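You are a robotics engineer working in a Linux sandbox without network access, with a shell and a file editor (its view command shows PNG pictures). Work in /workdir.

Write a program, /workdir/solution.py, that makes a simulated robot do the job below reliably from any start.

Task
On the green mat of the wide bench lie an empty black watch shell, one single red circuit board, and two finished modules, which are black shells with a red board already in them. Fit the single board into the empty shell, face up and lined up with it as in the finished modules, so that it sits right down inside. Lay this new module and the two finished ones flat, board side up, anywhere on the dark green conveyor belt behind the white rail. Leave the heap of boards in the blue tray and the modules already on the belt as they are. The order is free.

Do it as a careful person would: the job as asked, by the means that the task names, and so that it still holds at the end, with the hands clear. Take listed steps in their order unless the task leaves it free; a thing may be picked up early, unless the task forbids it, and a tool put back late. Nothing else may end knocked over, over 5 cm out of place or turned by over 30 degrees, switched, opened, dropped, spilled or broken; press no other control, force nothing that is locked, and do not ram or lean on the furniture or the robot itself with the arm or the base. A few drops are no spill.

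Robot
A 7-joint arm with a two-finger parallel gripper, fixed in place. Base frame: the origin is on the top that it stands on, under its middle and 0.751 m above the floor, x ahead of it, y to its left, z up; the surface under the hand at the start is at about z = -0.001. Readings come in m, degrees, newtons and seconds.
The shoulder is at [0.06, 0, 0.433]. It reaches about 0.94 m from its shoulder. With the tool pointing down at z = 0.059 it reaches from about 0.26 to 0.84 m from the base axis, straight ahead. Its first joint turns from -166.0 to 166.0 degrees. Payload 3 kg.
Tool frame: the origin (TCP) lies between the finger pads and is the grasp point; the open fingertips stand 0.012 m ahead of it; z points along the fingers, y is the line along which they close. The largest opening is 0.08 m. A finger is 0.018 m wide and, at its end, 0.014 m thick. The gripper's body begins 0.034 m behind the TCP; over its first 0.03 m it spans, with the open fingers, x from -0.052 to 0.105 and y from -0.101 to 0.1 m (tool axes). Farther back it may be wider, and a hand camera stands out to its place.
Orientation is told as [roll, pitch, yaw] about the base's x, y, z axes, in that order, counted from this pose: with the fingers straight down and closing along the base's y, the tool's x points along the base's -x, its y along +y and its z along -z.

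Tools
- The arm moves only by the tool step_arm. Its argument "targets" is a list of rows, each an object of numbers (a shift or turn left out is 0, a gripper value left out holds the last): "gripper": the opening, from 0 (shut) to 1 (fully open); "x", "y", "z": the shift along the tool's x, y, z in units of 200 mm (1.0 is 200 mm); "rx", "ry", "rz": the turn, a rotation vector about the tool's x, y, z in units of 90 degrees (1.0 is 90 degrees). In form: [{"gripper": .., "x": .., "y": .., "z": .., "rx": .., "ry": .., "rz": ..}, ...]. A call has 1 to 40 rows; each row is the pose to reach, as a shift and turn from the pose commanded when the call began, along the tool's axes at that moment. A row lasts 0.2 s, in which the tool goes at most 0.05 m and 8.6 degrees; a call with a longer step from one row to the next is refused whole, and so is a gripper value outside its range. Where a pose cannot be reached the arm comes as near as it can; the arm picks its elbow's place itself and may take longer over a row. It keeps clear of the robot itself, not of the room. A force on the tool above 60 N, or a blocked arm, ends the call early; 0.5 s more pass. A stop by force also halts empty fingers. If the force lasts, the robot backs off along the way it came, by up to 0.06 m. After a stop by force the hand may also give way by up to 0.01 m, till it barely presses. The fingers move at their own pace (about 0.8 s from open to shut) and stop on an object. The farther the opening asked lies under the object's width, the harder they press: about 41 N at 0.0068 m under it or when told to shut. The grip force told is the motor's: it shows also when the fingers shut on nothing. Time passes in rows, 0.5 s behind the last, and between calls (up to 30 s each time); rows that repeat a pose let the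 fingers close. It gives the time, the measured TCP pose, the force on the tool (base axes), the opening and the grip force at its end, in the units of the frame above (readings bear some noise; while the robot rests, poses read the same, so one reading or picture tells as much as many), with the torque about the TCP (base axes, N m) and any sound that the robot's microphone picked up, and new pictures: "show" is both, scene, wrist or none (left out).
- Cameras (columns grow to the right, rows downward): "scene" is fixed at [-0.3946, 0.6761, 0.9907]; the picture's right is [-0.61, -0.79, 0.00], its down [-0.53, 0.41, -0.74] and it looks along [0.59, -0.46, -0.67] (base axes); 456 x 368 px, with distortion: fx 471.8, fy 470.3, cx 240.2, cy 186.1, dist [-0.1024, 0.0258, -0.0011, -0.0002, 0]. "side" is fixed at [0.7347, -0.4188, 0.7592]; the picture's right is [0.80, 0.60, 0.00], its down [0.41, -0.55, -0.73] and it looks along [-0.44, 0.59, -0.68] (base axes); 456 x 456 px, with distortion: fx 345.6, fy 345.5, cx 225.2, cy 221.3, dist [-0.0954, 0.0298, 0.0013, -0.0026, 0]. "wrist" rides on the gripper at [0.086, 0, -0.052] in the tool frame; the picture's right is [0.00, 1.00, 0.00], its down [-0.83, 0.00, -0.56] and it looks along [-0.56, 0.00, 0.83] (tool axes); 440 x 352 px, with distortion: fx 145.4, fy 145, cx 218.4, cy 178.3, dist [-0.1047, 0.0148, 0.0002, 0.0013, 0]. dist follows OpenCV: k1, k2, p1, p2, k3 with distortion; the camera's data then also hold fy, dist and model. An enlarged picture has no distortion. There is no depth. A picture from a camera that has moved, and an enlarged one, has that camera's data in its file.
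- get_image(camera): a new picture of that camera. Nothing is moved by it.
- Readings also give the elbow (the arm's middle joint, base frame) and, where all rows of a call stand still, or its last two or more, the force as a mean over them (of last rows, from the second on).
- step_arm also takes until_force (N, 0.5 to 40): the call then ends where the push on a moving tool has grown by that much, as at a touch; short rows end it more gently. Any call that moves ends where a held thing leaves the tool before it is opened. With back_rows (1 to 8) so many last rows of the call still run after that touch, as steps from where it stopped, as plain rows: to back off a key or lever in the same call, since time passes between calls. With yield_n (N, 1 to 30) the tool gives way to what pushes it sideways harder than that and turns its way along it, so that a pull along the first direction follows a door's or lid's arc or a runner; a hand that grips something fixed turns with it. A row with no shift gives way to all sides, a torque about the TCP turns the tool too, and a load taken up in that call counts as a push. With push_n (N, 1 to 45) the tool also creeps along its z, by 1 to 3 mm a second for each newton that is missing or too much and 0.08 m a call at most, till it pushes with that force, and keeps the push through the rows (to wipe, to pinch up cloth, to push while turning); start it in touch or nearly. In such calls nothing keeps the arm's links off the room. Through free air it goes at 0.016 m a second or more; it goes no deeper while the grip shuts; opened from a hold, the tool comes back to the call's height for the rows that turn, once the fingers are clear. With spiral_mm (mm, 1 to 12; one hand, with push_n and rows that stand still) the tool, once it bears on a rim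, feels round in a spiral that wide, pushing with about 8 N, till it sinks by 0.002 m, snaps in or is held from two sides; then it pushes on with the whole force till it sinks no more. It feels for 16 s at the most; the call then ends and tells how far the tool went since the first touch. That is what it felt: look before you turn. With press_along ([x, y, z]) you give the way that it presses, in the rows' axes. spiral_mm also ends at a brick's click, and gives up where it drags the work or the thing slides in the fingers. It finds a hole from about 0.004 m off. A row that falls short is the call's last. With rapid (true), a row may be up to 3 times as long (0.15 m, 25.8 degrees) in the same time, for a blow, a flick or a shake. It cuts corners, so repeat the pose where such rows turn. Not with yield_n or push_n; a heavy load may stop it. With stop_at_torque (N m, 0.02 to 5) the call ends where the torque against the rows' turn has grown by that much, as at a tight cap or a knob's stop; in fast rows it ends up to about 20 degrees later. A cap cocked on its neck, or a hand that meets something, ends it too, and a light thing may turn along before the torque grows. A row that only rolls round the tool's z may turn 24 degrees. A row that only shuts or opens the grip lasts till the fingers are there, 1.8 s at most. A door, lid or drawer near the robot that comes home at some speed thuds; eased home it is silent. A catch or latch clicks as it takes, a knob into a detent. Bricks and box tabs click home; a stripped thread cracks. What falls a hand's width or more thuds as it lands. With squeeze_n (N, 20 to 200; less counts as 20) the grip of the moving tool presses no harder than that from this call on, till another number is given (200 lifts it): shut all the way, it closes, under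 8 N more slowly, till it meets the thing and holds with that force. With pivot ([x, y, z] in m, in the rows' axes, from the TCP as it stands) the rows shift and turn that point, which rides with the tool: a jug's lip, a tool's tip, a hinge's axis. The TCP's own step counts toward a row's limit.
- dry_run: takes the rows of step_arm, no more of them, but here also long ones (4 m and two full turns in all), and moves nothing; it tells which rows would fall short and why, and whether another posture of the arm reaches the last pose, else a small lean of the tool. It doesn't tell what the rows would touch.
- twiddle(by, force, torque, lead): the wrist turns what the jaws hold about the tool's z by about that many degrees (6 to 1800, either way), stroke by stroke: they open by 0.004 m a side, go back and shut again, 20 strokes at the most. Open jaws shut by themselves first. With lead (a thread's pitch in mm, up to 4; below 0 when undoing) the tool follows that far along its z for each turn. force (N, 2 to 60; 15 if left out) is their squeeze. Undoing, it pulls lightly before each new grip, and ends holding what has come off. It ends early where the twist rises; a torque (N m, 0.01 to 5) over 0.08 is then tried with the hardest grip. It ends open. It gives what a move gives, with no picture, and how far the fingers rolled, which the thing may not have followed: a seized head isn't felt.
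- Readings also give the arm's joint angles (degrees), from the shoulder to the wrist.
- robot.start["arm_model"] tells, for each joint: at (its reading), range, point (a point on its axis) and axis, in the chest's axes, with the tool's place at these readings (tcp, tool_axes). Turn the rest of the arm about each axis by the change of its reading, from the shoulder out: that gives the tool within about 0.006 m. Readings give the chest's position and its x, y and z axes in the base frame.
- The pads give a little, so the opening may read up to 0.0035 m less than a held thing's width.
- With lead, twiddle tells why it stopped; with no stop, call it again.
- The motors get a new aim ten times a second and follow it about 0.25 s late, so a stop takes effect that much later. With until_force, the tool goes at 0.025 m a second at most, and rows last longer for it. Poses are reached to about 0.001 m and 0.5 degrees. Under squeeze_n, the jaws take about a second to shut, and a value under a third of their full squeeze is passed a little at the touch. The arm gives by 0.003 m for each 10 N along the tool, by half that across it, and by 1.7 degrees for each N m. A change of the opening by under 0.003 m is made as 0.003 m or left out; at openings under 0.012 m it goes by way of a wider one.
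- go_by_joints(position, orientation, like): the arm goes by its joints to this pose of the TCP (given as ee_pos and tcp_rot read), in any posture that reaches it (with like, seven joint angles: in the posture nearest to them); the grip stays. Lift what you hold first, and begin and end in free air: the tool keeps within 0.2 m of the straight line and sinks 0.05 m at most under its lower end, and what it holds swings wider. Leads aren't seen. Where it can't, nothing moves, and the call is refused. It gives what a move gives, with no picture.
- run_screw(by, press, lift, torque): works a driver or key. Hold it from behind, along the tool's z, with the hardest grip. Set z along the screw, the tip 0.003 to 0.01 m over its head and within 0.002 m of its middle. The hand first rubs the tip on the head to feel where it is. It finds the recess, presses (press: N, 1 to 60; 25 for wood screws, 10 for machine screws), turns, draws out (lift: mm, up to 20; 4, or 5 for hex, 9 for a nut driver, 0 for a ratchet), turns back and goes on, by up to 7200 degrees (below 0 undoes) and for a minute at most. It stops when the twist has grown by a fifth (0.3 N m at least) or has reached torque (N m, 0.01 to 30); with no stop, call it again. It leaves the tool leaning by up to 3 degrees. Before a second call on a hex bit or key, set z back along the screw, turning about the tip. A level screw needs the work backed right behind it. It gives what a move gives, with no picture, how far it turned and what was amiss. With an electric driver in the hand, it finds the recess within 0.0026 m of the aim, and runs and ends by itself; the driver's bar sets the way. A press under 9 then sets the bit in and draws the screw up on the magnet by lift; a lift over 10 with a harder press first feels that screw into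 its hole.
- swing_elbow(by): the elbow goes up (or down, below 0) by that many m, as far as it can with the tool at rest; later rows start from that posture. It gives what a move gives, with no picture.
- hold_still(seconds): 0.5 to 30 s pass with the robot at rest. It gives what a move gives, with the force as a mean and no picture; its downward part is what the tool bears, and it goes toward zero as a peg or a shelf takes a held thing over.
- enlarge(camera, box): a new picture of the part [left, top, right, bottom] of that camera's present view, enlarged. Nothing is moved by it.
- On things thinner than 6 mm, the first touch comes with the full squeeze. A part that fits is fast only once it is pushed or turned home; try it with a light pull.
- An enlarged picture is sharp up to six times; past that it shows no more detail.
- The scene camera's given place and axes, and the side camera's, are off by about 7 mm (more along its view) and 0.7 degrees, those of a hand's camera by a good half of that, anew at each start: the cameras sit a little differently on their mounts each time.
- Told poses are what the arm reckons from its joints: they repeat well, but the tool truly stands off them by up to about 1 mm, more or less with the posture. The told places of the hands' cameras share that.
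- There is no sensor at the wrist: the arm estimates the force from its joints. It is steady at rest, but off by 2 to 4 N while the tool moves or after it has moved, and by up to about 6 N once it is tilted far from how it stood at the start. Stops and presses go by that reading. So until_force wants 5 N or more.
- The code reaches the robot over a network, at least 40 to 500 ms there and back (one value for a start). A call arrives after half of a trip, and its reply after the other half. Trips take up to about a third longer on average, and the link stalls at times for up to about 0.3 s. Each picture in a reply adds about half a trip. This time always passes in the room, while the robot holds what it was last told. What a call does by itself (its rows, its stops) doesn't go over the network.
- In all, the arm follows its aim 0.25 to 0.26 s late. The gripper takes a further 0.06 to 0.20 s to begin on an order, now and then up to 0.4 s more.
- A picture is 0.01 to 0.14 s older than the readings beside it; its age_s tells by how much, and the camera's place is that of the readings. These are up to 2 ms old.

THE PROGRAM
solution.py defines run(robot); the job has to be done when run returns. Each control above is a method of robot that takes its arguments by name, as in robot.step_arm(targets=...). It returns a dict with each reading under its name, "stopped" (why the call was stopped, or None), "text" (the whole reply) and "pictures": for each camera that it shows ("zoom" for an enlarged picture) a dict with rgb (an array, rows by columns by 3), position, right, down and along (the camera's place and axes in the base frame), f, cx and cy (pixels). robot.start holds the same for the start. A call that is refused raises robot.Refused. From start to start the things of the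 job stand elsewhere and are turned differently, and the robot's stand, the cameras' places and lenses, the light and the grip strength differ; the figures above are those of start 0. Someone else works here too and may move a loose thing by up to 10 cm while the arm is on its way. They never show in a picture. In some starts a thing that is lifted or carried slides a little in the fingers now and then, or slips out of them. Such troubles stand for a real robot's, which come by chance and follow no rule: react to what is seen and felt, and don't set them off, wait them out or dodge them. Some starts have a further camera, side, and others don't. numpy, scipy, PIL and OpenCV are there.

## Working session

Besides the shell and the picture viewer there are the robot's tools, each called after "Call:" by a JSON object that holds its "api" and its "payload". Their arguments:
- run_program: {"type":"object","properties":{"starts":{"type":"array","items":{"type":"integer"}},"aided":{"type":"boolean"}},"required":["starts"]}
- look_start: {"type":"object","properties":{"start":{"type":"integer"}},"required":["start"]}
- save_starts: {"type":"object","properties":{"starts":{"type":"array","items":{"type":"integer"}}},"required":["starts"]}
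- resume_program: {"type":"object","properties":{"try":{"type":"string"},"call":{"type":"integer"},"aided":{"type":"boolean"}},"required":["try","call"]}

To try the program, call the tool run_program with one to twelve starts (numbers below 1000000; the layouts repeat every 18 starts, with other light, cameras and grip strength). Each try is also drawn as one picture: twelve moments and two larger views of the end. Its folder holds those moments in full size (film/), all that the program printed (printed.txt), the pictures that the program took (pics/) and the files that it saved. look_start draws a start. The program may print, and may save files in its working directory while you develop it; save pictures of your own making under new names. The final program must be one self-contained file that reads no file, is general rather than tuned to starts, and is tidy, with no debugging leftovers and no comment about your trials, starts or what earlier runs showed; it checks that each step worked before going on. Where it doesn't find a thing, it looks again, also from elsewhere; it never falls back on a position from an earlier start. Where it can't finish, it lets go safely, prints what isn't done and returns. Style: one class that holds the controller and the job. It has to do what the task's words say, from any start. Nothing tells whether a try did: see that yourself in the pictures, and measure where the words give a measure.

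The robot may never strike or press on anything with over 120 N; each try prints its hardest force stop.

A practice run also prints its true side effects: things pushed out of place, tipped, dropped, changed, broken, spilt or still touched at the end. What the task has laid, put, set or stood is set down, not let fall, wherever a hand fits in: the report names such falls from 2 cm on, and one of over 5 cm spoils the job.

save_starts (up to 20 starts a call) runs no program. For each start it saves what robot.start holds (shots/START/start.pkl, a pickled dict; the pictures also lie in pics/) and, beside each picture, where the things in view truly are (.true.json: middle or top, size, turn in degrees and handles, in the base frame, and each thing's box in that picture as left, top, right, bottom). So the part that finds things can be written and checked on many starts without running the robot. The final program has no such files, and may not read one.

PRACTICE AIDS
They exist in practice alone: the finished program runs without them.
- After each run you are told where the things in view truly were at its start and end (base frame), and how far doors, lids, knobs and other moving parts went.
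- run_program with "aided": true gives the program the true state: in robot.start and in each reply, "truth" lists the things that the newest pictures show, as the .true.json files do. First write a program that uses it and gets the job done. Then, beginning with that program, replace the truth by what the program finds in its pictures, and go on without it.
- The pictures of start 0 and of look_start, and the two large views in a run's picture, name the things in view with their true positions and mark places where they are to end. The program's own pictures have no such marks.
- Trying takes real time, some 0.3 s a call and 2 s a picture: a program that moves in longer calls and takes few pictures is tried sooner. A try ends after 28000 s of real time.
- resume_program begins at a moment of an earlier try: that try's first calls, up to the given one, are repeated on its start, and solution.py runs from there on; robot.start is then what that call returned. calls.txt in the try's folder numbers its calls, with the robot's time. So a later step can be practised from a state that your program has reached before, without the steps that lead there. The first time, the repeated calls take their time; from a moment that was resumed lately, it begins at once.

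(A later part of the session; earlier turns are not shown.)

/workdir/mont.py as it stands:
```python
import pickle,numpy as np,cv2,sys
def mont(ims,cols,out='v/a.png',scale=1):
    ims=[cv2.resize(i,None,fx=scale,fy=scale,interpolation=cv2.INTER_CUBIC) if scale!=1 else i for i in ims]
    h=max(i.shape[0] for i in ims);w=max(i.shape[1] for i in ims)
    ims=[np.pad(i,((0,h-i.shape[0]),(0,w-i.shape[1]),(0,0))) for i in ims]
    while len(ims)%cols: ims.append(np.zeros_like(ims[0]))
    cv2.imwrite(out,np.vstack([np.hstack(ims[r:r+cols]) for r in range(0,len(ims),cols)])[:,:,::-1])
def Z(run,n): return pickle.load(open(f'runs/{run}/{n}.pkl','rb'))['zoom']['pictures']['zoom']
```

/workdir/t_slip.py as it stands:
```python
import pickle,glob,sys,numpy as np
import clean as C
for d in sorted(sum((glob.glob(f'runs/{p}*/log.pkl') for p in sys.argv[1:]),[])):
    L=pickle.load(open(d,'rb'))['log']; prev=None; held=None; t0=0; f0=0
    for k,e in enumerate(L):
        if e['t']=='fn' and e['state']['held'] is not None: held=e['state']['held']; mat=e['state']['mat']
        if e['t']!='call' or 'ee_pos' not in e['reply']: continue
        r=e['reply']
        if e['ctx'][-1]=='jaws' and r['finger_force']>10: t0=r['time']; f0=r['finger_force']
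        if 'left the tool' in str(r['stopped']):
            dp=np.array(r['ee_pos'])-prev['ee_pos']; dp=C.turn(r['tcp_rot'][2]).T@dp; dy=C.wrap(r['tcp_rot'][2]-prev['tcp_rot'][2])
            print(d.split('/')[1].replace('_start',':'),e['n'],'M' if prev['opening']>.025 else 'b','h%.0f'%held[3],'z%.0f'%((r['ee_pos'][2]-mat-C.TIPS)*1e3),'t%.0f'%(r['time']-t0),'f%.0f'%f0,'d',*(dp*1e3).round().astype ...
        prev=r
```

```bash
cd /workdir && wc -l src/*.py && cat src/c_job.py | sed -n 1,420p
```

```text
  311 src/a_vision.py
  101 src/b_bench.py
   92 src/c_arm0.py
  766 src/c_job.py
   82 src/z_dev.py
 1352 total


# ---------------------------------------------------------------- the job

TOOL_DOWN = np.diag([-1.0, 1.0, -1.0])      # the tool's axes at zero yaw, pitch and roll
TIPS = 0.0127                               # the fingertips stand this far below the TCP
HAND = np.array([(0, 0.07, 0.035), (0, -0.07, 0.035), (-0.075, 0, 0.04), (0.01, 0, 0.045)])
CLEAR_ROWS = 205                            # rows of the wrist picture above the fingers
RIM, SEAT, LOOSE = 0.009, -0.0044, 0.0018   # rim over mat, seated board over rim, loose over mat
HOME = 0.0067                               # fingertips on a seated board are lower than this
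LIFT, CARRY = 0.026, 0.038                  # fingertips over the mat, empty and with a part
OVERHEAD = 0.40                             # TCP height that clears all that stands on the mat
SHELF = 0.37                                # the underside of the shelf over the belt
RISE_DEPTH, TURN_DEPTH, LAY_DEPTH = -0.19, -0.11, 0.07    # distances behind the rail's middle
REACH = 0.755                               # from the first joint's axis, with the tool down
BATTERY_GRIP = np.array([0.0325, 0.0014, -0.0005, 7.3, 0, 0])    # the battery's underside
MODULE_GRIP = np.array([0.0095, 0, -RIM - SEAT, 0, 0, 0])        # clear of the motor
LEAN_SHIFT = np.array([0.14, 0, 0.12]) * MM                      # of a grip, per degree of lean
MODULES = 3


class WatchJob:
    """Drives the arm, keeps what is known of the bench, and does the job.

    A step that finds something amiss raises RuntimeError; the job then looks at the mat afresh.
    """

    def __init__(self, robot):
        self.robot = robot
        self.model = robot.start['arm_model']
        self.chest = np.array(robot.start['chest position'])
        self.shoulder = self.chest + self.model['point'][0]
        self.mount, self.scale, self.calibrated = np.zeros(6), 1.0, False
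        self.gains = {}                     # each camera's white balance
        self.mat = 0.0                      # height, set by touch
        self.rail = None                    # yaw and distance
        self.middle = None                  # of the work
        self.room = None                    # map of the distance from tall things
        self.gap = None                     # map of the distance from things on the belt
        self.held = None                    # the held board's pose in the hand
        self.source = None                  # where the hand took it
        self.parts = []                     # as last seen from overhead
        self.shell = None                   # the empty shell's last pose
        self.snapped = False                # the board was heard to snap in
        self.fitted = False                 # the loose board is pressed home
        self.laid = 0
        self.tool = np.zeros(6)             # the measured pose; its yaw counts on past half a turn
        self.read(robot.start)
        self.first_tool = self.tool

    # ------------------------------------------------------------ moving

    def read(self, reply):
        """Take in a reply's readings and sounds, and notice a lost part."""
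        roll, pitch, yaw = reply['tcp_rot']
        self.tool = np.r_[reply['ee_pos'], self.tool[3] + wrap(yaw - self.tool[3]), pitch, roll]
        self.joints = np.array(reply['joint angles'], float)
        self.opening = reply['opening']
        self.snapped |= 'snap' in str(reply.get('heard'))
        if 'pop' in str(reply.get('heard')):
            self.snapped = self.fitted = False
        if self.held is not None and (self.opening < 0.008 or reply['finger_force'] < 3
                                      or 'left the tool' in str(reply['stopped'])):
            self.held = None
            raise RuntimeError('a part slipped out of the fingers')
        return reply

    def rows(self, poses):
        """Poses as rows for step_arm."""
        axes, rows = turn(*self.tool[3:]) @ TOOL_DOWN, []
        for pose in poses:
            shift = (pose[:3] - self.tool[:3]) @ axes
            spin = Rotation.from_matrix(axes.T @ turn(*pose[3:]) @ TOOL_DOWN)
            values = np.r_[shift / 0.2, spin.as_rotvec(degrees=True) / 90]
            rows.append(dict(zip(('x', 'y', 'z', 'rx', 'ry', 'rz'), map(float, values))))
        return rows

    def step(self, poses, **options):
        """Pass through poses; tells whether the arm got through without a stop."""
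        return not self.read(self.robot.step_arm(targets=self.rows(poses), **options))['stopped']

    def line(self, goal, **options):
        """Go straight to a pose, easing in and out."""
        way = goal - self.tool
        pace = 0.04 if self.held is None else 0.015
        count = int(max(np.linalg.norm(way[:3]) / pace, np.linalg.norm(way[3:]) / 7.5)) + 1
        shares = np.cumsum(np.r_[0.5, np.ones(count - 1), 0.5]) / count
        poses = self.tool + np.outer(shares, way)
        for k in range(0, len(poses), 20):
            if not self.step(poses[k:k + 20], **options):
                raise RuntimeError('a move was stopped')

    def nearby(self, pose):
        """The pose, with its yaw counted from the tool's."""
        return np.r_[pose[:3], self.tool[3] + wrap(pose[3] - self.tool[3]), pose[4:]]

    def settle(self, goal, tolerance=0.0008):
        """Go to a pose close by, and correct for the joints' friction."""
        goal = self.nearby(goal)
        for gain in (1.0, 0.7, 0.7, 0.7):
            error = goal - self.tool
            near = max(apart(goal, self.tool), abs(error[2]) - 0.0003) < tolerance
            if near and np.abs(error[3:]).max() < 0.6:
                return
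            self.line(self.tool + gain * error)
        if apart(goal, self.tool) > tolerance + 0.003:
            raise RuntimeError('a pose is out of reach')

    def cruise(self):
        """The TCP's height for crossing the mat."""
        return self.mat + TIPS + (LIFT if self.held is None else CARRY)

    def rise(self):
        self.settle(at_height(self.tool, self.cruise()), 0.002)

    def feel_down(self, z):
        """Sink towards a height; tells whether the hand was stopped twice at the same place."""
        stop = np.inf
        for _ in range(6):
            count = int(np.clip((self.tool[2] - z) / 0.002 + 2, 2, 40))
            heights = np.linspace(self.tool[2], z, count)[1:]
            if self.step([at_height(self.tool, h) for h in heights], until_force=6):
                return False
            if stop - self.tool[2] < 0.0006:
                break
            stop = self.tool[2]
        return True

    def jaws(self, width):
        rows = [{'gripper': min(width / 0.08, 1.0)}] * 2
        self.read(self.robot.step_arm(targets=rows, squeeze_n=35))

    def bearing(self, point):
        x, y = point[:2] - self.shoulder[:2]
        return np.degrees(np.arctan2(y, x))

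    def on_bench(self, along, depth):
        """The point so far along the rail and behind it."""
        return turn(self.rail[0])[:2, :2] @ [along, self.rail[1] + depth]

    def along(self, points):
        return points[..., :2] @ turn(self.rail[0])[:2, 0]

    def depth(self, points):
        return points[..., :2] @ turn(self.rail[0])[:2, 1] - self.rail[1]

    def grid(self):
        return level_grid(0, TICKS, TICKS, self.mat)

    def open_spot(self, near, depth=TURN_DEPTH, avoid=()):
        """The nearest place where the hand and wrist have room to turn, clear of some parts."""
        grid = self.grid()
        radius = apart(grid, self.shoulder)
        lack = np.max([0.18 - self.room, self.depth(grid) - depth, 0.36 - radius, radius - 0.68,
                       *(3 * (0.08 - apart(grid, part.pose)) for part in avoid)], axis=0)
        cost = apart(grid, near) + 5 * np.maximum(lack, 0)
        return grid.reshape(-1, 3)[cost.argmin(), :2]

    def leeway(self, pose):
        """How far the hand at a pose stays from tall things and from the ends of its reach."""
        centres = pose[:2] + HAND[:, :2] @ turn(pose[3])[:2, :2].T
        radius = apart(pose, self.shoulder)
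        return min((look_up(self.room, centres) - HAND[:, 2]).min(),
                   3 * (REACH + 0.01 - radius), radius - 0.2, 0.03)

    def unwound(self, goal):
        """The pose, with its yaw counted so that the wrist can turn to it."""
        centre = self.bearing(goal) + 50
        if abs(self.nearby(goal)[3] - centre) < 185:
            return self.nearby(goal)
        return np.r_[goal[:3], centre + wrap(goal[3] - centre), goal[4:]]

    def in_reach(self, pose):
        """Whether the arm can bring the fingertips down to the mat at a pose."""
        goal = at_height(self.unwound(pose), self.mat + TIPS)
        via = level(self.open_spot(goal), self.cruise(), goal[3])
        path = np.vstack([np.linspace(self.tool, via, 33)[1:], np.linspace(via, goal, 9)[1:]])
        return 'would fall short' not in self.robot.dry_run(targets=self.rows(path))

    def easiest(self, poses):
        """Of poses that serve alike, one in reach, with much leeway and little twist or lean."""
        def cost(pose):
            twist = abs(wrap(pose[3] - self.bearing(pose) - 30))
            return 2e-5 * twist + 0.002 * abs(pose[4]) - self.leeway(pose)

        poses = sorted(poses, key=cost)
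        return next((p for p in poses if self.leeway(p) > -0.02 and self.in_reach(p)), poses[0])

    def take_posture(self, pose, joints):
        self.read(self.robot.go_by_joints(position=pose[:3].tolist(), like=joints.tolist(),
                                          orientation=wrap(pose[:2:-1]).tolist()))

    def pose_elbow(self, goal):
        """Swing the elbow so that the wrist and forearm will clear the furniture at the goal."""
        def posture(pose, roll):
            return solve_joints(self.model, self.joints, pose[:3] - self.chest,
                                turn(*pose[3:]) @ TOOL_DOWN, roll)

        def clearance(roll):
            joints = posture(goal, roll)
            if joints is None:
                return -1.0
            centres, radii = forearm_balls(self.model, joints)
            centres = centres + self.chest
            before, below = -0.01 - self.depth(centres), self.mat + SHELF - centres[:, 2]
            shelf = np.where(np.minimum(before, below) > 0, np.hypot(before, below),
                             np.maximum(before, below))
            return min((shelf - radii).min(), (look_up(self.room, centres) - radii)[:2].min(), 0.04)

        now = self.joints[4]
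        if clearance(now) > 0.035:
            return
        roll = max(range(-60, 61, 15), key=lambda r: clearance(r) - 1e-4 * abs(r))
        here = self.tool
        for share in np.linspace(0, 1, round(abs(roll - now) / 25) + 1)[1:]:
            joints = posture(here, now + share * (roll - now))
            if joints is not None:
                self.take_posture(here, joints)

    def travel(self, goal):
        """Cross the mat at the height of travel; large turns are made where there is room."""
        goal = self.unwound(goal)
        far = apart(goal, self.tool) > 0.07 or abs(goal[3] - self.tool[3]) > 25
        if far or self.tool[2] < goal[2] - 0.005:
            self.rise()
        if far:
            self.creep(level(self.open_spot(self.tool), self.cruise(), self.tool[3]))
            self.creep(level(self.open_spot(goal), self.cruise(), goal[3]))
            self.pose_elbow(goal)
        self.creep(goal)

    def creep(self, goal):
        """Go straight to a pose; slowly and by feel if the way is tight."""
        if np.abs((goal - self.tool) / [MM, MM, MM, 0.5, 0.5, 0.5]).max() > 3:
            tight = min(map(self.leeway, np.linspace(self.tool, goal, 12))) < 0.01
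            self.line(goal, **({'until_force': 12} if tight else {}))

    # ------------------------------------------------------------ looking

    def balance_colours(self):
        """Learn the colour casts of plain and enlarged wrist pictures from the white hand."""
        rgb = self.robot.start['pictures']['wrist']['rgb']
        height, width = rgb.shape[:2]
        body = [int(0.45 * width), int(0.9 * height), int(0.55 * width), height]
        enlarged = self.robot.enlarge(camera='wrist', box=body)['pictures']['zoom']['rgb']
        self.gains = {'wrist': white_balance(rgb), 'zoom': white_balance(enlarged)}

    def view(self, camera, picture):
        view = remount(picture, self.mount if camera in ('wrist', 'zoom') else np.zeros(6))
        view['scenery'] = picture['rgb'].astype(np.float32) * self.gains.get(camera, 1)
        if camera == 'wrist':
            view['scenery'][CLEAR_ROWS:] = np.nan
        view['channels'] = channels(view['scenery'])
        return view

    def look(self, camera='wrist'):
        return self.view(camera, self.robot.get_image(camera=camera)['pictures'][camera])

    def zoom(self, centre, radius):
        """An enlarged wrist view of a level disc."""
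        first = remount(self.robot.start['pictures']['wrist'], self.mount)
        ring = centre[:3] + radius * np.array([turn(a)[:, 0] for a in range(0, 360, 30)])
        in_hand = (ring - self.tool[:3]) @ turn(*self.tool[3:])
        pixels = project(first, self.first_tool[:3] + in_hand @ turn(*self.first_tool[3:]).T)
        size = np.array(first['rgb'].shape[1::-1])
        low, high = np.clip([pixels.min(axis=0), pixels.max(axis=0)], 0, size)
        half = size * max(((high - low) / size).max(), 1 / 6) / 2
        middle = np.clip((low + high) / 2, half, size - half)
        frame = [int(x) for x in np.r_[middle - half, middle + half]]
        return self.view('zoom', self.robot.enlarge(camera='wrist', box=frame)['pictures']['zoom'])

    def identify(self, view, spot, radius):
        """The loose board, empty shell or module that a view shows within radius of a spot."""
        centre = np.r_[spot[:2], self.mat + RIM * self.scale]
        as_shell, shell = search(view, EMPTY_SHELL, centre, radius, self.scale)
        if as_shell > 0.42 and not shows_red(view, shell):
            return SimpleNamespace(kind='shell', pose=shell, view=view)
        as_board, board = search(view, BOARD, centre - [0, 0, 0.006], radius, self.scale)
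        if as_board < 0.22 or not shows_red(view, board):
            return None
        framed = search(view, SHELL, board[:3] - [0, 0, SEAT], 0.003, self.scale, [board[3]])[0]
        return SimpleNamespace(kind='module' if framed > 0.52 else 'board', pose=board, view=view)

    def measure(self, spot):
        """Identify the part at a spot close under the camera and fit its pose, or give None."""
        radius = 0.018 if self.calibrated else 0.026
        picture = self.zoom(np.r_[spot[:2], self.mat + RIM], radius + 0.025)
        best, found = 0.5, None
        for shift in [0] if self.calibrated else np.arange(-0.02, 0.021, 0.005):
            view = remount(picture, self.mount + [0, 0, shift, 0, 0, 0])
            part = self.identify(view, spot, radius)
            if part is not None:
                model, tilt = (SHELL, 0.5) if part.kind == 'shell' else (BOARD, 4)
                part.pose, agree, part.edges = fit(part.view, model, part.pose, self.scale,
                                                   [0.004, 0.004, 0.004, 6, tilt, tilt])
                if agree > best:
                    best, found = agree, part
        if found is not None and found.kind != 'shell':
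            found.kind = 'module' if self.in_shell(found.view, found.pose) else 'board'
        return found

    def in_shell(self, view, board):
        """Whether a board lies inside a shell, lined up with it."""
        guess = compose(board, np.array([0, 0, -0.9 * SEAT, 0, 0, 0]))
        shell = self.shell_under(view, board, guess)
        return (shell is not None and apart(shell, board) < 0.0018
                and abs(wrap(shell[3] - board[3])) < 4)

    def viewpoint(self, pose, yaw, beyond=0.033):
        """A pose of the hand that has a part between the camera and the fingers."""
        return level(pose[:2] + beyond * turn(yaw)[:2, 0], self.mat + TIPS + LIFT, yaw)

    def visit(self, part):
        """Go to a part and measure it, from other sides too if need be."""
        if self.opening < 0.022:
            self.jaws(0.034)
        first = self.viewpoint(part.pose, self.easiest(self.grips(part))[3])
        others = [self.viewpoint(part.pose, first[3] + a, 0.05) for a in (24, -24)]
        for pose in [first] + [p for p in others if self.leeway(p) > 0]:
            self.travel(pose)
            seen = self.measure(part.pose)
            if seen is not None:
                return seen
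        raise RuntimeError(f'the {part.kind} is not where it was')

    def calibrate(self, part):
        """Find how the wrist camera sits, and the parts' scale, from views round one part."""
        part = self.visit(part)
        sightings, yaw = [part], self.tool[3]
        way = np.sign(self.bearing(self.tool) + 45 - yaw)
        for angle, beyond in ((0, 0.075), (55, 0.045), (110, 0.033), (-55, 0.045), (-110, 0.033)):
            pose = self.viewpoint(part.pose, yaw + way * angle, beyond)
            if len(sightings) < 4 and self.leeway(pose) > 0:
                self.travel(pose)
                seen = self.measure(part.pose)
                if seen is not None:
                    sightings.append(seen)
        if len(sightings) < 3:
            raise RuntimeError('too few views to calibrate the camera')
        height = {'board': LOOSE, 'shell': RIM, 'module': RIM + SEAT}[part.kind]
        guess = np.r_[np.zeros(6), 1.0, 0.0, level(part.pose, self.mat + height, part.pose[3])]
        slack = np.r_[0.004, 0.004, 0.007, [0.006] * 3, 0.02, SWELL, 0.01, 0.01, 0.0003, 5, 2, 2]

        def errors(x):
            mount, (scale, swell), pose = np.split(guess + slack * x, [6, 8])
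            return np.concatenate([misfit(remount(s.view, mount), s.edges, pose, scale, swell)
                                   for s in sightings])

        x = least_squares(lambda x: np.r_[errors(x), x], np.zeros(len(guess))).x
        if errors(x).std() > 0.4:
            raise RuntimeError(f'the views of the {part.kind} do not agree')
        self.mount, (self.scale, _), _ = np.split(guess + slack * x, [6, 8])
        self.calibrated = True

    def find_bench(self):
        """Find the rail, and bring the hand out from beside the shelf and up."""
        views = [self.view(*item) for item in self.robot.start['pictures'].items()]
        for twist in (-40, 80, 0):
            *self.rail, length = find_rail(views, self.mat, np.arange(-180, 180, 1.5),
                                           np.arange(0.2, 1.2, 0.006))
            if length > 0.2:
                break
            self.line(self.tool + [0, 0, 0, twist, 0, 0], until_force=10)
            views += [self.look(), self.look('scene')]
        else:
            raise RuntimeError('the rail is not to be seen')
        scene = self.robot.start['pictures']['scene']
        eye, sight = np.array(scene['position']), np.array(scene['along'])
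        self.middle = (eye - sight * eye[2] / sight[2])[:2]
        if self.depth(self.tool) > RISE_DEPTH:
            self.line(np.r_[self.on_bench(self.along(self.tool), RISE_DEPTH), self.tool[2:]])
        self.line(at_height(self.tool, OVERHEAD))

    def chart(self, views):
        """From overhead views, refine the rail and map tall things and what is on the belt."""
        yaw, distance = self.rail
        self.rail = find_rail(views, self.mat, yaw + np.arange(-4, 4.1, 0.4),
                              distance + np.arange(-0.12, 0.12, 0.003))[:2]
        grid = self.grid()
        depth, votes = self.depth(grid), 0
        for view in views:
            covered, seen = covered_ground(view, grid, depth)
            votes = votes + 2 * covered - seen
        blocked = votes >= 0
        # What stands upright at the rail hides a strip right across the belt.
        upright = bulk((blocked & (depth > RAIL_BAND)) | (depth > 0.14), 0.008, 0.1)
        self.room = distance_from((bulk(blocked, 0.034, 0.014) | upright) & (depth < 0.09))
        self.gap = distance_from(bulk(blocked & (depth > RAIL_BAND) & (depth < 0.115), 0.008, 0))

    def scan(self, view, parts):
        """Add to parts what an overhead view shows lying loose on the mat or by the rail."""
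        grid = self.grid()
        depth = self.depth(grid)
        field = ((self.room > np.where(depth < -0.05, 0.012, 0.06)) & (self.gap > 0.015)
                 & (depth < 0.12) & (apart(grid, self.shoulder) < REACH + 0.05))
        covered = covered_ground(view, grid, depth)[0] & field
        for _ in range(10):
            for part in parts:
                covered &= apart(grid, part.pose) > 0.03
            width = distance_from(~covered)
            if width.max() < 0.012 or self.all_found(parts):
                return
            merit = width - 0.03 * apart(grid, self.middle) - (width < 0.012)
            spot = grid.reshape(-1, 3)[merit.argmax()]
            part = self.identify(self.zoom(spot, 0.055), spot, 0.03)
            new = part and all(apart(part.pose, other.pose) > 0.022 for other in parts)
            if new and look_up(field, part.pose):
                parts.append(part)
            else:
                covered &= apart(grid, spot) > 0.03

    def all_found(self, parts):
        kinds = [part.kind for part in parts]
        return (kinds.count('board') == kinds.count('shell') and self.laid < MODULES
                and self.laid + kinds.count('module') + kinds.count('board') >= MODULES)

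    def overhead(self, shift, twist):
        """A wrist view from high over the middle of the work."""
        if self.tool[2] < OVERHEAD - 0.05:
            self.travel(level(self.open_spot(self.middle, RISE_DEPTH), self.tool[2], self.tool[3]))
```

```bash
cd /workdir && cat src/c_job.py | sed -n 420,900p
```

```text
            self.travel(level(self.open_spot(self.middle, RISE_DEPTH), self.tool[2], self.tool[3]))
            self.line(level(self.tool, OVERHEAD, self.bearing(self.tool)))
        spot = self.on_bench(self.along(self.middle) + shift, RISE_DEPTH - 0.02)
        self.line(level(spot, OVERHEAD, self.bearing(spot) + twist))
        return self.look()

    def survey(self):
        """Find the parts that are not yet on the belt."""
        parts = []
        if self.room is None:
            view = self.overhead(0, 0)
            self.chart([view])
            self.scan(view, parts)
            if parts:
                self.middle = np.mean([part.pose[:2] for part in parts], axis=0)
            views = [self.overhead(0, twist) for twist in (-90, 100, 0)]
            self.chart(views)
            parts = [p for p in parts if look_up(self.room, p.pose) > 0 and self.depth(p.pose) < 0]
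            for view in views:
                self.scan(view, parts)
        for shift, twist in ((0, 0), (0, -80), (0, 90), (0.15, 40), (-0.15, -40)):
            if self.all_found(parts):
                break
            self.scan(self.overhead(shift, twist), parts)
            if self.laid >= MODULES:
                break
        return parts

    def come_down(self):
        """From overhead to the height of travel, starting with the elbow upright."""
        spot = self.open_spot(self.middle, RISE_DEPTH)
        above = level(spot, OVERHEAD, self.bearing(spot))
        self.line(above)
        self.take_posture(above, np.r_[above[3], self.joints[1:] * [1, 0, 1, 0, 1, 0]])
        self.line(level(spot, self.cruise() + 0.01, self.tool[3]))

    def feel_mat(self):
        """Find the mat's height by touching it between the parts."""
        self.jaws(0.0)
        self.creep(level(self.open_spot(self.middle, avoid=self.parts), *self.tool[2:4]))
        if not self.feel_down(self.mat + TIPS - 0.03):
            raise RuntimeError('the mat was not felt')
        self.mat = self.tool[2] - TIPS
        self.rise()

    # ------------------------------------------------------------ handling

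    def grips(self, part):
        """Where the fingertips can take a board by its battery, or another part by its shell."""
        offset = BATTERY_GRIP if part.kind == 'board' else MODULE_GRIP
        spot = compose(part.pose, np.r_[offset[:3] * self.scale, offset[3:]])
        yaws = [spot[3]] if part.kind == 'board' else [spot[3], spot[3] + 180]
        return [np.r_[spot[:3] + turn(yaw) @ LEAN_SHIFT * lean, yaw, lean, 0]
                for yaw in yaws for lean in (0, 12, 20)]

    def pick_up(self, part):
        """Grip and lift the part under the camera."""
        grips = [grip for grip in self.grips(part) if abs(wrap(grip[3] - self.tool[3])) < 90]
        grip = self.easiest(grips or self.grips(part))
        width = (0.016 if part.kind == 'board' else 0.033) * self.scale
        self.jaws(width + 0.014)
        self.travel(at_height(grip, self.cruise()))
        self.settle(at_height(grip, grip[2] + TIPS + 0.014))
        again = self.board_at(part.pose)
        if again is None or apart(again, part.pose) > 0.003:
            raise RuntimeError('the part has moved')
        self.feel_down(self.mat + TIPS - 0.014)
        ground = self.tool[2] - TIPS
        if ground < self.mat - (0.002 if self.depth(grip) < -0.05 else 0.01):
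            self.calibrated = False
            raise RuntimeError('the ground beside the part is lower than expected')
        if ground > grip[2] + 0.003:
            raise RuntimeError('something is in the way beside the part')
        self.settle(at_height(grip, max(ground + 0.0007, grip[2] - 0.001) + TIPS), 0.0005)
        self.jaws(0.0)
        if abs(self.opening - width) > 0.004:
            raise RuntimeError('the fingers missed the part')
        self.held, self.source = relative(self.tool, part.pose), self.tool
        self.rise()
        self.check_hold(must_see=part.kind == 'board')

    def take(self, part):
        """Get a part into the upright hand; what only a leaning hand reaches is moved first."""
        self.pick_up(part)
        if self.tool[4] > 6:
            self.creep(np.r_[self.open_spot(self.tool, avoid=self.others()), self.tool[2:]])
            part.pose = compose(self.tool, self.held)
            self.set_down()
            self.pick_up(self.visit(part))

    def others(self):
        """The parts that were seen from overhead, without the one last picked up."""
        return [part for part in self.parts if apart(part.pose, self.source) > 0.04]

    def board_at(self, pose, view=None):
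        """The exact pose of a board that ought to be about at a pose, or None."""
        view = view or self.zoom(pose, 0.036)
        rough = search(view, BOARD, pose[:3], 0.012, self.scale, pose[3] + np.arange(-28, 29, 4))[1]
        fits = [fit(view, BOARD, guess, self.scale, [0.004, 0.004, 0.004, 6, 8, 4])
                for guess in (pose, np.r_[rough[:4], pose[4:]])]
        found, agree, _ = max(fits, key=lambda result: result[1])
        return found if agree > 0.45 else None

    def check_hold(self, view=None, must_see=True):
        """See how the part sits between the fingers now; gives its board's pose."""
        pose = self.board_at(compose(self.tool, self.held), view)
        if pose is not None:
            self.held = relative(self.tool, pose)
        elif must_see:
            raise RuntimeError('the part is not in the hand as it should be')
        return pose

    def carrying(self, pose):
        """The tool's pose that brings the held board to a pose."""
        tool = compose(pose, relative(self.held, np.zeros(6)))
        if np.abs(tool[4:]).max() > 14:
            raise RuntimeError('the part hangs askew in the fingers')
        return tool

    def set_down(self):
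        """Lower what is held till it stands, let go and rise."""
        if not self.feel_down(self.mat + TIPS - 0.014):
            raise RuntimeError('nothing was felt under the part')
        self.release()

    def release(self):
        """Open the fingers and rise; shut ones, which may stand inside a shell, rise first."""
        self.held = None
        if self.opening < 0.003:
            self.rise()
        self.jaws(self.opening + 0.01)
        self.rise()

    def let_go(self):
        """After trouble: put a part that is still held back where it was, and free the hand."""
        if self.held is not None:
            self.attempt(self.travel, at_height(self.source, self.cruise()))
        if self.held is not None:
            self.attempt(self.feel_down, self.mat + TIPS - 0.014)
        if self.tool[2] < self.mat + 0.1:
            self.attempt(self.release)

    # ------------------------------------------------------------ the steps

    def find_shell(self):
        """With the board in the hand, go beside the empty shell and measure it."""
        for k in range(4):
            above = level(self.shell, self.mat + LIFT, self.shell[3])
            poses = [self.carrying(compose(above, np.array([x, y, 0, 0, 0, 0])))
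                     for x, y in ((0.045, 0), (0.01, 0.045), (0.01, -0.052))]
            poses.sort(key=lambda p: max(self.depth(p), 0) - self.leeway(p))
            self.travel(poses[k % 2])
            self.check_hold()
            part = self.measure(self.shell)
            if part is not None and part.kind == 'shell':
                self.shell = level(part.pose, part.pose[2], part.pose[3])
                return
            self.look_around()
        raise RuntimeError('the empty shell cannot be measured')

    def look_around(self):
        """Search the mat round the shell's last place, turning the hand over it."""
        for twist in (None, 0, 90, 180, -90):
            if twist is not None:
                pose = level(self.shell, self.mat + TIPS + LIFT, self.bearing(self.shell) + twist)
                if self.leeway(pose) < 0:
                    continue
                self.travel(pose)
            centre = np.r_[self.shell[:2], self.mat + RIM * self.scale]
            score, pose = search(self.look(), FLOOR, centre, 0.13, self.scale, range(0, 360, 6))
            part = self.identify(self.zoom(pose, 0.04), pose, 0.015) if score > 0.4 else None
            if part is not None and part.kind == 'shell':
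                self.shell = part.pose
                return
        raise RuntimeError('the empty shell is not where it was')

    def shell_under(self, view, board, guess):
        """The pose of the shell that a board partly hides, or None."""
        corners = np.c_[BOARD_OUTLINE * MM * self.scale, np.zeros(len(BOARD_OUTLINE))]
        hidden = project(view, board[:3] + corners @ turn(*board[3:]).T).astype(np.float32)
        yaws = guess[3] + np.arange(-12, 13, 3)
        rough = search(view, SHELL, guess[:3], 0.006, self.scale, yaws)[1]
        slack = [0.003, 0.003, 0.0005, 5, 0.3, 0.3]
        fits = [fit(view, SHELL, start, self.scale, slack, hidden) for start in (guess, rough)]
        pose, agree, _ = max(fits, key=lambda result: result[1])
        return pose if agree > 0.6 else None

    def line_up(self):
        """Bring the held board just over the shell's opening, by what the camera shows of both."""
        for height in (0.008, 0.003, 0.003, 0.003, 0.003):
            target = level(self.shell, self.shell[2] + height, self.shell[3])
            self.settle(self.carrying(target), height / 8)
            view = self.zoom(self.shell, 0.034)
            board = self.check_hold(view)
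            shell = self.shell_under(view, board, self.shell)
            if shell is None:
                return False
            self.shell = level(shell, self.shell[2], shell[3])
            off = relative(self.shell, board)
            if height < 0.005 and np.abs(off[:2]).max() < 0.0005 and abs(off[3]) < 1:
                break
        return True

    def insert(self):
        """Lower the held board into the shell, and let go of it there."""
        for _ in range(3):
            self.find_shell()
            self.travel(self.carrying(level(self.shell, self.mat + LIFT, self.shell[3])))
            for _ in range(3):
                if not self.line_up():
                    break
                self.feel_down(self.tool[2] - 0.012)
                if self.snapped or self.check_hold()[2] < self.shell[2] - 0.0012:
                    self.release()
                    return
                self.line(self.tool + [0, 0, 0.007, 0, 0, 0])
        raise RuntimeError('the board does not go into the shell')

    def press(self, module):
        """Push a module's board home with the shut fingertips, no harder than it takes."""
        self.jaws(0.0)
        pose = self.easiest([self.viewpoint(module.pose, module.pose[3] + a, 0) for a in (90, -90)])
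        self.travel(self.viewpoint(module.pose, pose[3], 0.02))
        board = self.board_at(module.pose)
        if board is None or apart(board, module.pose) > 0.003:
            raise RuntimeError('the new module has moved')
        self.settle(pose, 0.002)
        self.settle(level(pose, board[2] + TIPS + 0.007, pose[3]), 0.0005)
        if not self.feel_down(board[2] + TIPS - 0.005):
            raise RuntimeError('the board was not felt')
        touch = self.tool
        for force, deeper in ((22, 0), (33, 0), (45, 0), (0, 0.0015), (0, 0.0015)):
            aim = np.r_[touch[:2] if force else self.tool[:2], self.tool[2] - deeper, touch[3:]]
            moved = self.step([aim] * 8, **({'push_n': force} if force else {}))
            self.fitted = self.snapped or self.tool[2] - TIPS - self.mat < HOME * self.scale
            if not moved or self.snapped or (self.fitted and touch[2] - self.tool[2] > 0.0012):
                break
        self.step([at_height(self.tool, self.tool[2] + 0.002 * k) for k in range(1, 12)])
        self.rise()
        if not self.fitted:
            raise RuntimeError('the board does not go right down in the shell')

    def complete(self, part):
        """Make a finished module of a part, as far as it is not one yet."""
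        shells = [other.pose for other in self.parts if other.kind == 'shell']
        at_shell = self.shell is not None and apart(self.shell, part.pose) < 0.03
        if part.kind == 'board' and (shells or not self.fitted):
            if not shells and self.shell is None:
                raise RuntimeError('the empty shell is not to be seen')
            self.shell, self.fitted, at_shell = (shells + [self.shell])[0], False, True
            self.take(part)
            self.snapped = False
            self.insert()
            self.parts = [other for other in self.parts if other.kind != 'shell']
            part = self.visit(SimpleNamespace(kind='module', pose=self.shell))
        if part.kind == 'shell':
            self.shell = part.pose
        if part.kind == 'shell' or (part.kind == 'board' and not self.fitted):
            raise RuntimeError('the board is not in its shell')
        proud = part.pose[2] - self.mat > (RIM + SEAT) * self.scale + 0.0008
        if self.shell is not None and not self.fitted and (at_shell or proud):
            self.press(part)
            part = self.visit(part)
            if part.kind != 'module':
                self.fitted = False
                raise RuntimeError('the pressed board is not lined up with its shell')
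        return part

    def belt_place(self):
        """A free place on the belt for the held module's board, straight across the rail."""
        yaw = self.rail[0] + 90 + 180 * round(self.held[3] / 180)
        depth = LAY_DEPTH + (0.018 if abs(self.held[3]) > 90 else 0)
        places = [level(self.on_bench(along, depth), self.mat + CARRY, yaw)
                  for along in self.along(self.middle) + np.arange(-0.3, 0.3, 0.005)]
        others = [part.pose for part in self.others()]

        def merit(place):
            gap = min(look_up(self.gap, place), 0.045, *(apart(place, p) - 0.028 for p in others))
            return 3 * gap + self.leeway(self.carrying(place)) - 0.03 * apart(place, self.middle)

        return max(places, key=merit)

    def on_belt(self, module):
        """Whether a module lies flat behind the rail, with its battery and motor."""
        depths = self.depth(module.pose[:3] + MODULE_ENDS * self.scale @ turn(module.pose[3]).T)
        return depths.min() > 0.03 and np.abs(module.pose[4:]).max() < 8

    def deliver(self, module):
        """Lay a module on the belt, unless it lies there already."""
        if not self.on_belt(module):
            self.take(SimpleNamespace(kind='module', pose=module.pose))
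            place = self.belt_place()
            self.travel(self.carrying(place))
            self.check_hold(must_see=False)
            self.settle(self.carrying(level(place, self.mat + 0.018, place[3])), 0.002)
            self.set_down()
            module = self.measure(place)
            if module is None or module.kind == 'shell' or not self.on_belt(module):
                raise RuntimeError('the module is not seen lying flat on the belt')
        self.gap = np.minimum(self.gap, np.maximum(apart(self.grid(), module.pose) - 0.028, 0))
        self.laid += 1

    def work(self, postponed):
        """Look at the mat and do all that can be done; the first so many parts come last."""
        self.parts, laid = self.survey(), self.laid
        if not self.parts:
            return
        self.come_down()
        if not self.calibrated:
            self.feel_mat()
            parts = sorted(self.parts, key=lambda p: apart(p.pose, self.open_spot(p.pose))
                           + 0.03 * (p.kind != 'board'))
            self.calibrate(parts[postponed % len(parts)])
        parts = sorted((part for part in self.parts if part.kind != 'shell'),
                       key=lambda p: (p.kind != 'board', -self.depth(p.pose)))
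        for part in np.roll(parts, -postponed):
            self.deliver(self.complete(self.visit(part)))
        if self.laid == laid:
            raise RuntimeError('a part is missing')

    def attempt(self, step, *arguments):
        """Do a step; tells whether it went through."""
        try:
            step(*arguments)
        except (RuntimeError, self.robot.Refused) as trouble:
            print(f'Trouble: {trouble}.')
            return False
        return True

    def run(self):
        troubles = []                       # how many modules had been laid at each
        ready = self.attempt(self.balance_colours) and self.attempt(self.find_bench)
        while ready and troubles.count(self.laid) < 8:
            if not self.attempt(self.work, troubles.count(self.laid) // 2):
                troubles.append(self.laid)
                self.let_go()
            elif not self.parts:
                break
        if not self.fitted:
            print('Not done: the loose board was not seen to sit right down in the shell.')
        if self.laid < MODULES or self.parts:
            print(f'Not done: {self.laid} of {MODULES} modules are laid on the belt, and '
                  f'{len(self.parts)} parts were last seen off it.')


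def run(robot):
    WatchJob(robot).run()
```

```bash
cd /workdir && python t_slip.py 021 023; python lg.py 023:62 118 135; cat pics.py; cat src/z_dev.py; ls
```

```text
021:32 127 M h-180 z38 t3 f35 d -17 -33 1 -16 o0.0 
021:32 186 M h180 z38 t8 f34 d 57 -149 1 -52 o0.0 
021:49 105 M h179 z33 t8 f28 d 178 -12 -5 0 o8.6 
021:50 53 b h-8 z39 t6 f36 d 76 57 1 119 o0.0 
023:35 221 M h180 z32 t12 f33 d 187 -13 -6 -0 o0.0 pop
023:59 105 M h-0 z38 t7 f32 d -34 -79 1 -85 o0.0 
023:59 164 M h180 z38 t6 f34 d 96 -159 0 -75 o16.2 
023:59 192 M h180 z35 t6 f33 d 122 -2 -3 -0 o14.4 
023:59 225 M h180 z38 t9 f34 d 132 -124 1 -66 o9.7 
023:62 125 M h180 z38 t4 f31 d 71 -12 0 -57 o6.1 pop
023:70 171 M h-0 z38 t11 f37 d 118 4 -1 0 o0.0 
   118 board_at  -> [322.1 251.0 -4.9|299.7 -0.2 -0.4] 
119 t171 step pick_up/feel_down {'until_force': 6} [327.6 242.5 3.7|119.5 0.2 -0.1] o46.7 F [0 1 1] q357 [   2 -100    8]  stopped in row 10: the force on the tool changed by as much as was asked; t 
120 t172 step pick_up/feel_down {'until_force': 6} [327.5 242.4 3.7|119.6 0.2 0.0] o47.0 F [1 1 4] q357 [   3 -100    8]  stopped in row 3: the force on the tool changed by as much as was asked; th 
121 t173 step take/pick_up  [327.0 241.5 4.8|120.1 -0.2 -0.3] o47.0 F [0 0 0] q357 [   3 -102    9]   
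122 t174 step pick_up/jaws  [326.7 241.8 4.3|120.1 -0.2 -0.3] o32.0 F [0 2 1] q357 [   3 -102    9]   
123 t176 step pick_up/rise  [327.0 241.3 41.5|120.0 -0.2 -0.3] o32.0 F [0 1 0] q357 [  2 -88  -5]   
   124 board_at  -> [322.2 250.5 32.7|-60.5 0.0 -0.2] 
   124 belt_place  -> [520.6 466.8 28.9|223.5 0.0 0.0] 
125 t179 step deliver/travel  [369.8 299.8 41.7|63.4 0.2 0.1] o6.1 F [0 0 0] q357 [  9 -55  23]  stopped in row 9: the held thing left the tool; the commanded pose is now t 
   125 deliver  -> raised a part slipped out of the fingers 
   125 work  -> raised a part slipped out of the fingers 
126 t180 step release/jaws  [369.7 300.0 41.7|63.4 0.2 0.2] o16.3 F [0 0 0] q357 [  9 -55  23]   
127 t181 step release/rise  [369.3 300.2 29.8|63.5 0.1 0.2] o16.3 F [1 1 0] q357 [  7 -56  24]   
128 t182 step overhead/travel  [368.5 223.8 29.2|63.4 0.0 0.2] o16.3 F [0 0 1] q357 [ -5 -64  26]   
129 t185 step survey/overhead  [366.9 224.3 400.3|36.0 -0.1 0.1] o16.3 F [1 2 0] q357 [ 39  24 -20]   
130 t186 step survey/overhead  [356.1 207.8 399.6|35.2 0.1 -0.2] o16.3 F [2 1 1] q357 [ 37  25 -20]   
from lg import *
ims=[]
for a in sys.argv[1:]:
    if ':' in a: D=load(a); run=a; continue
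    im=D['pics'][int(a)]['rgb'].copy(); cv2.putText(im,run+' '+a,(4,20),0,.6,(255,255,0),2); ims.append(cv2.resize(im,(352,282),interpolation=cv2.INTER_AREA))
mont(ims,min(4,len(ims)))


# ================================================================ development hooks
import pickle as _pk, time as _time, traceback as _tb
_LOG = []
_CTX = []


def _slim(x):
    if isinstance(x, SimpleNamespace):
        return dict(kind=x.kind, pose=np.array(x.pose))
    if isinstance(x, dict):
        return {'pic': x['id']} if 'id' in x else '{}'
    if isinstance(x, (list, tuple)):
        return [_slim(y) for y in x[:12]]
    if isinstance(x, np.ndarray) and x.size > 40:
        return 'array'
    return x


class _Proxy:
    def __init__(self, robot):
        self._r = robot; self.start = robot.start; self.Refused = robot.Refused; self.n = 0

    def __getattr__(self, name):
        def call(**kw):
            self.n += 1
            try:
                reply = getattr(self._r, name)(**kw)
            except self.Refused as e:
                _LOG.append(dict(t='refused', n=self.n, name=name, kw=kw, text=str(e), ctx=list(_CTX)))
                raise
            for p in reply.get('pictures', {}).values():
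                p['id'] = self.n
            keep = dict(reply)
            keep['pictures'] = {k: dict(p, rgb=cv2.imencode('.jpg', p['rgb'][:, :, ::-1], [cv2.IMWRITE_JPEG_QUALITY, 98, cv2.IMWRITE_JPEG_SAMPLING_FACTOR, cv2.IMWRITE_JPEG_SAMPLING_FACTOR_444])[1]) for k, p in reply.get('pictures', {}).items()}
            _LOG.append(dict(t='call', n=self.n, name=name, kw=kw, reply=keep, ctx=list(_CTX), wall=_time.time()))
            if self.n > 900:
                raise KeyboardInterrupt
            return reply
        return call


def _trace(owner, name, job=None):
    inner = owner[name] if isinstance(owner, dict) else getattr(owner, name)

    def outer(*a, **k):
        _CTX.append(name)
        out = 'raised'
        try:
            out = inner(*a, **k)
            return out
        except RuntimeError as e:
            out = 'raised ' + str(e)
            raise
        finally:
            _CTX.pop()
            args = [next((n for n in ('BOARD', 'SHELL', 'EMPTY_SHELL', 'FLOOR') if x is globals()[n]), None) or _slim(x) for x in a]
            _LOG.append(dict(t='fn', name=name, args=args, out=_slim(out), ctx=list(_CTX),
                             state=dict(mount=job.mount, scale=job.scale, mat=job.mat, rail=job.rail, held=job.held, tool=job.tool, shell=job.shell, gains=job.gains)))
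    if isinstance(owner, dict):
        owner[name] = outer
    else:
        setattr(owner, name, outer)


def run(robot):
    t0, c0 = _time.time(), _time.process_time()
    job = WatchJob(_Proxy(robot))
    skip = 'attempt read rows others grips nearby bearing on_bench along depth grid open_spot leeway easiest view viewpoint all_found carrying run step line creep settle'.split()
    for name in vars(WatchJob):
        if not name.startswith('_') and name not in skip:
            _trace(job, name, job)
    for name in ('search', 'fit'):
        _trace(globals(), name, job)
    try:
        job.run()
    except BaseException:
        print(_tb.format_exc())
    print('wall %.0f cpu %.0f' % (_time.time() - t0, _time.process_time() - c0))
    _pk.dump(dict(log=_LOG, start=robot.start, room=None if job.room is None else job.room.astype(np.float16),
                  gap=None if job.gap is None else job.gap.astype(np.float16)), open('log.pkl', 'wb'))
adjpics.pkl
arm.py
ba.py
base.py
bench.py
build.sh
clean.py
ed.py
exp1.py
exp2.py
exp3.py
exp4.py
extra.py
geo.py
good1.py
kind.pkl
lg.py
mont.py
old1.py
pics
pics.py
rect.py
runs
shots
solution.py
src
start0
t_chart.py
t_cons.py
t_conv.py
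t_fit.py
t_ground.py
t_id.py
t_kind.py
t_map.py
t_press.py
t_rail.py
t_red.py
t_refit.py
t_ring.py
t_settle.py
t_slide.py
t_slip.py
t_surv.py
t_take.py
tools_show.py
tr.py
trail.py
tv.py
v
```

```bash
cd /workdir && python lg.py 023:62 130 175 | cut -c1-200 | head -80; ls runs | tail; ls runs/*023*/ | head -30
```

```text
130 t186 step survey/overhead  [356.1 207.8 399.6|35.2 0.1 -0.2] o16.3 F [2 1 1] q357 [ 37  25 -20]   
137 t192 step survey/overhead  [356.3 207.3 399.9|-45.4 -0.2 -0.2] o16.3 F [0 1 1] q357 [38 26 59]   
141 t198 step survey/overhead  [356.3 207.7 400.3|99.6 -0.2 0.0] o16.3 F [0 0 0] q357 [ 10   7 -70]   
142 t199 step survey/overhead  [356.2 206.8 400.1|125.0 0.0 -0.4] o16.3 F [0 1 0] q357 [  6   4 -93]   
146 t203 step survey/overhead  [459.1 98.5 400.6|53.6 0.2 0.1] o16.3 F [0 1 1] q357 [  6   3 -42]   
154 t208 step survey/overhead  [251.4 316.3 398.9|18.6 -0.1 -0.2] o16.3 F [0 0 1] q357 [37 24 21]   
   158 survey  -> shell [355.0 280.0 -0.1|308.0 0.0 0.0],module [299.0 -38.0 -6.1|324.0 0.0 0.0] 
159 t212 step work/come_down  [369.6 223.1 399.7|36.1 0.1 0.1] o16.3 F [0 2 0] q357 [ 22  12 -10]   
160 t213 go_b come_down/take_posture  [368.0 223.8 400.1|36.1 0.1 0.2] o16.3 F [0 0 0] q357 [ 1  1 -1]   
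161 t216 step work/come_down  [369.4 223.8 39.7|36.1 -0.1 -0.1] o16.3 F [2 0 2] q357 [-1 -3  2]   
162 t217 step visit/jaws  [369.3 223.7 39.6|36.1 -0.1 -0.1] o34.2 F [2 0 2] q357 [-1 -3  2]   
164 t218 step travel/rise  [369.3 223.7 29.5|36.1 -0.1 -0.1] o34.2 F [2 0 0] q357 [-1 -3  2]   
165 t221 step visit/travel  [403.9 111.3 29.5|-36.2 -0.1 0.1] o34.2 F [0 2 1] q357 [ 6 22 35]   
166 t223 step visit/travel  [326.0 -57.0 29.9|-36.0 -0.1 0.2] o34.2 F [-1  0  0] q357 [ 2  3 21]   
   167 shell_under  -> [300.6 -38.9 -0.6|-34.5 0.1 1.2] 
   167 measure  -> module [300.8 -39.0 -4.7|325.7 0.6 1.4] 
169 t225 step pick_up/jaws  [326.3 -56.8 30.0|-36.1 -0.1 0.1] o47.4 F [-1  0  0] q357 [ 2  4 21]   
170 t226 step pick_up/travel  [308.4 -44.5 30.2|-34.2 0.2 -0.1] o47.4 F [1 0 1] q357 [ 3  4 20]   
171 t227 step take/pick_up  [308.9 -44.5 16.3|-34.3 0.2 -0.1] o47.4 F [0 0 2] q357 [ 3  4 20]   
   172 board_at  -> [301.3 -39.2 -5.1|325.8 0.4 0.8] 
173 t230 step pick_up/feel_down {'until_force': 6} [309.3 -44.7 3.4|-34.3 0.2 -0.1] o47.4 F [1 1 1] q357 [ 2  4 20]  stopped in row 9: the force on the tool changed by as much as was asked; th 
174 t231 step pick_up/feel_down {'until_force': 6} [309.3 -44.6 3.4|-34.3 0.2 -0.1] o47.4 F [1 0 2] q357 [ 3  4 20]  stopped in row 2: the force on the tool changed by as much as was asked; th 
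175 t232 step take/pick_up  [307.6 -44.5 3.6|-34.3 -0.2 0.2] o47.4 F [2 1 1] q357 [ 3  4 20]   
022_start38
022_start42
023_start30
023_start35
023_start58
023_start59
023_start62
023_start69
023_start70
023_start74
runs/023_start30/:
calls.txt
film
film.png
log.pkl
pics
printed.txt
solution.py

runs/023_start35/:
calls.txt
film
film.png
log.pkl
pics
printed.txt
solution.py

runs/023_start58/:
calls.txt
film
film.png
log.pkl
pics
printed.txt
solution.py

runs/023_start59/:
calls.txt
film
```

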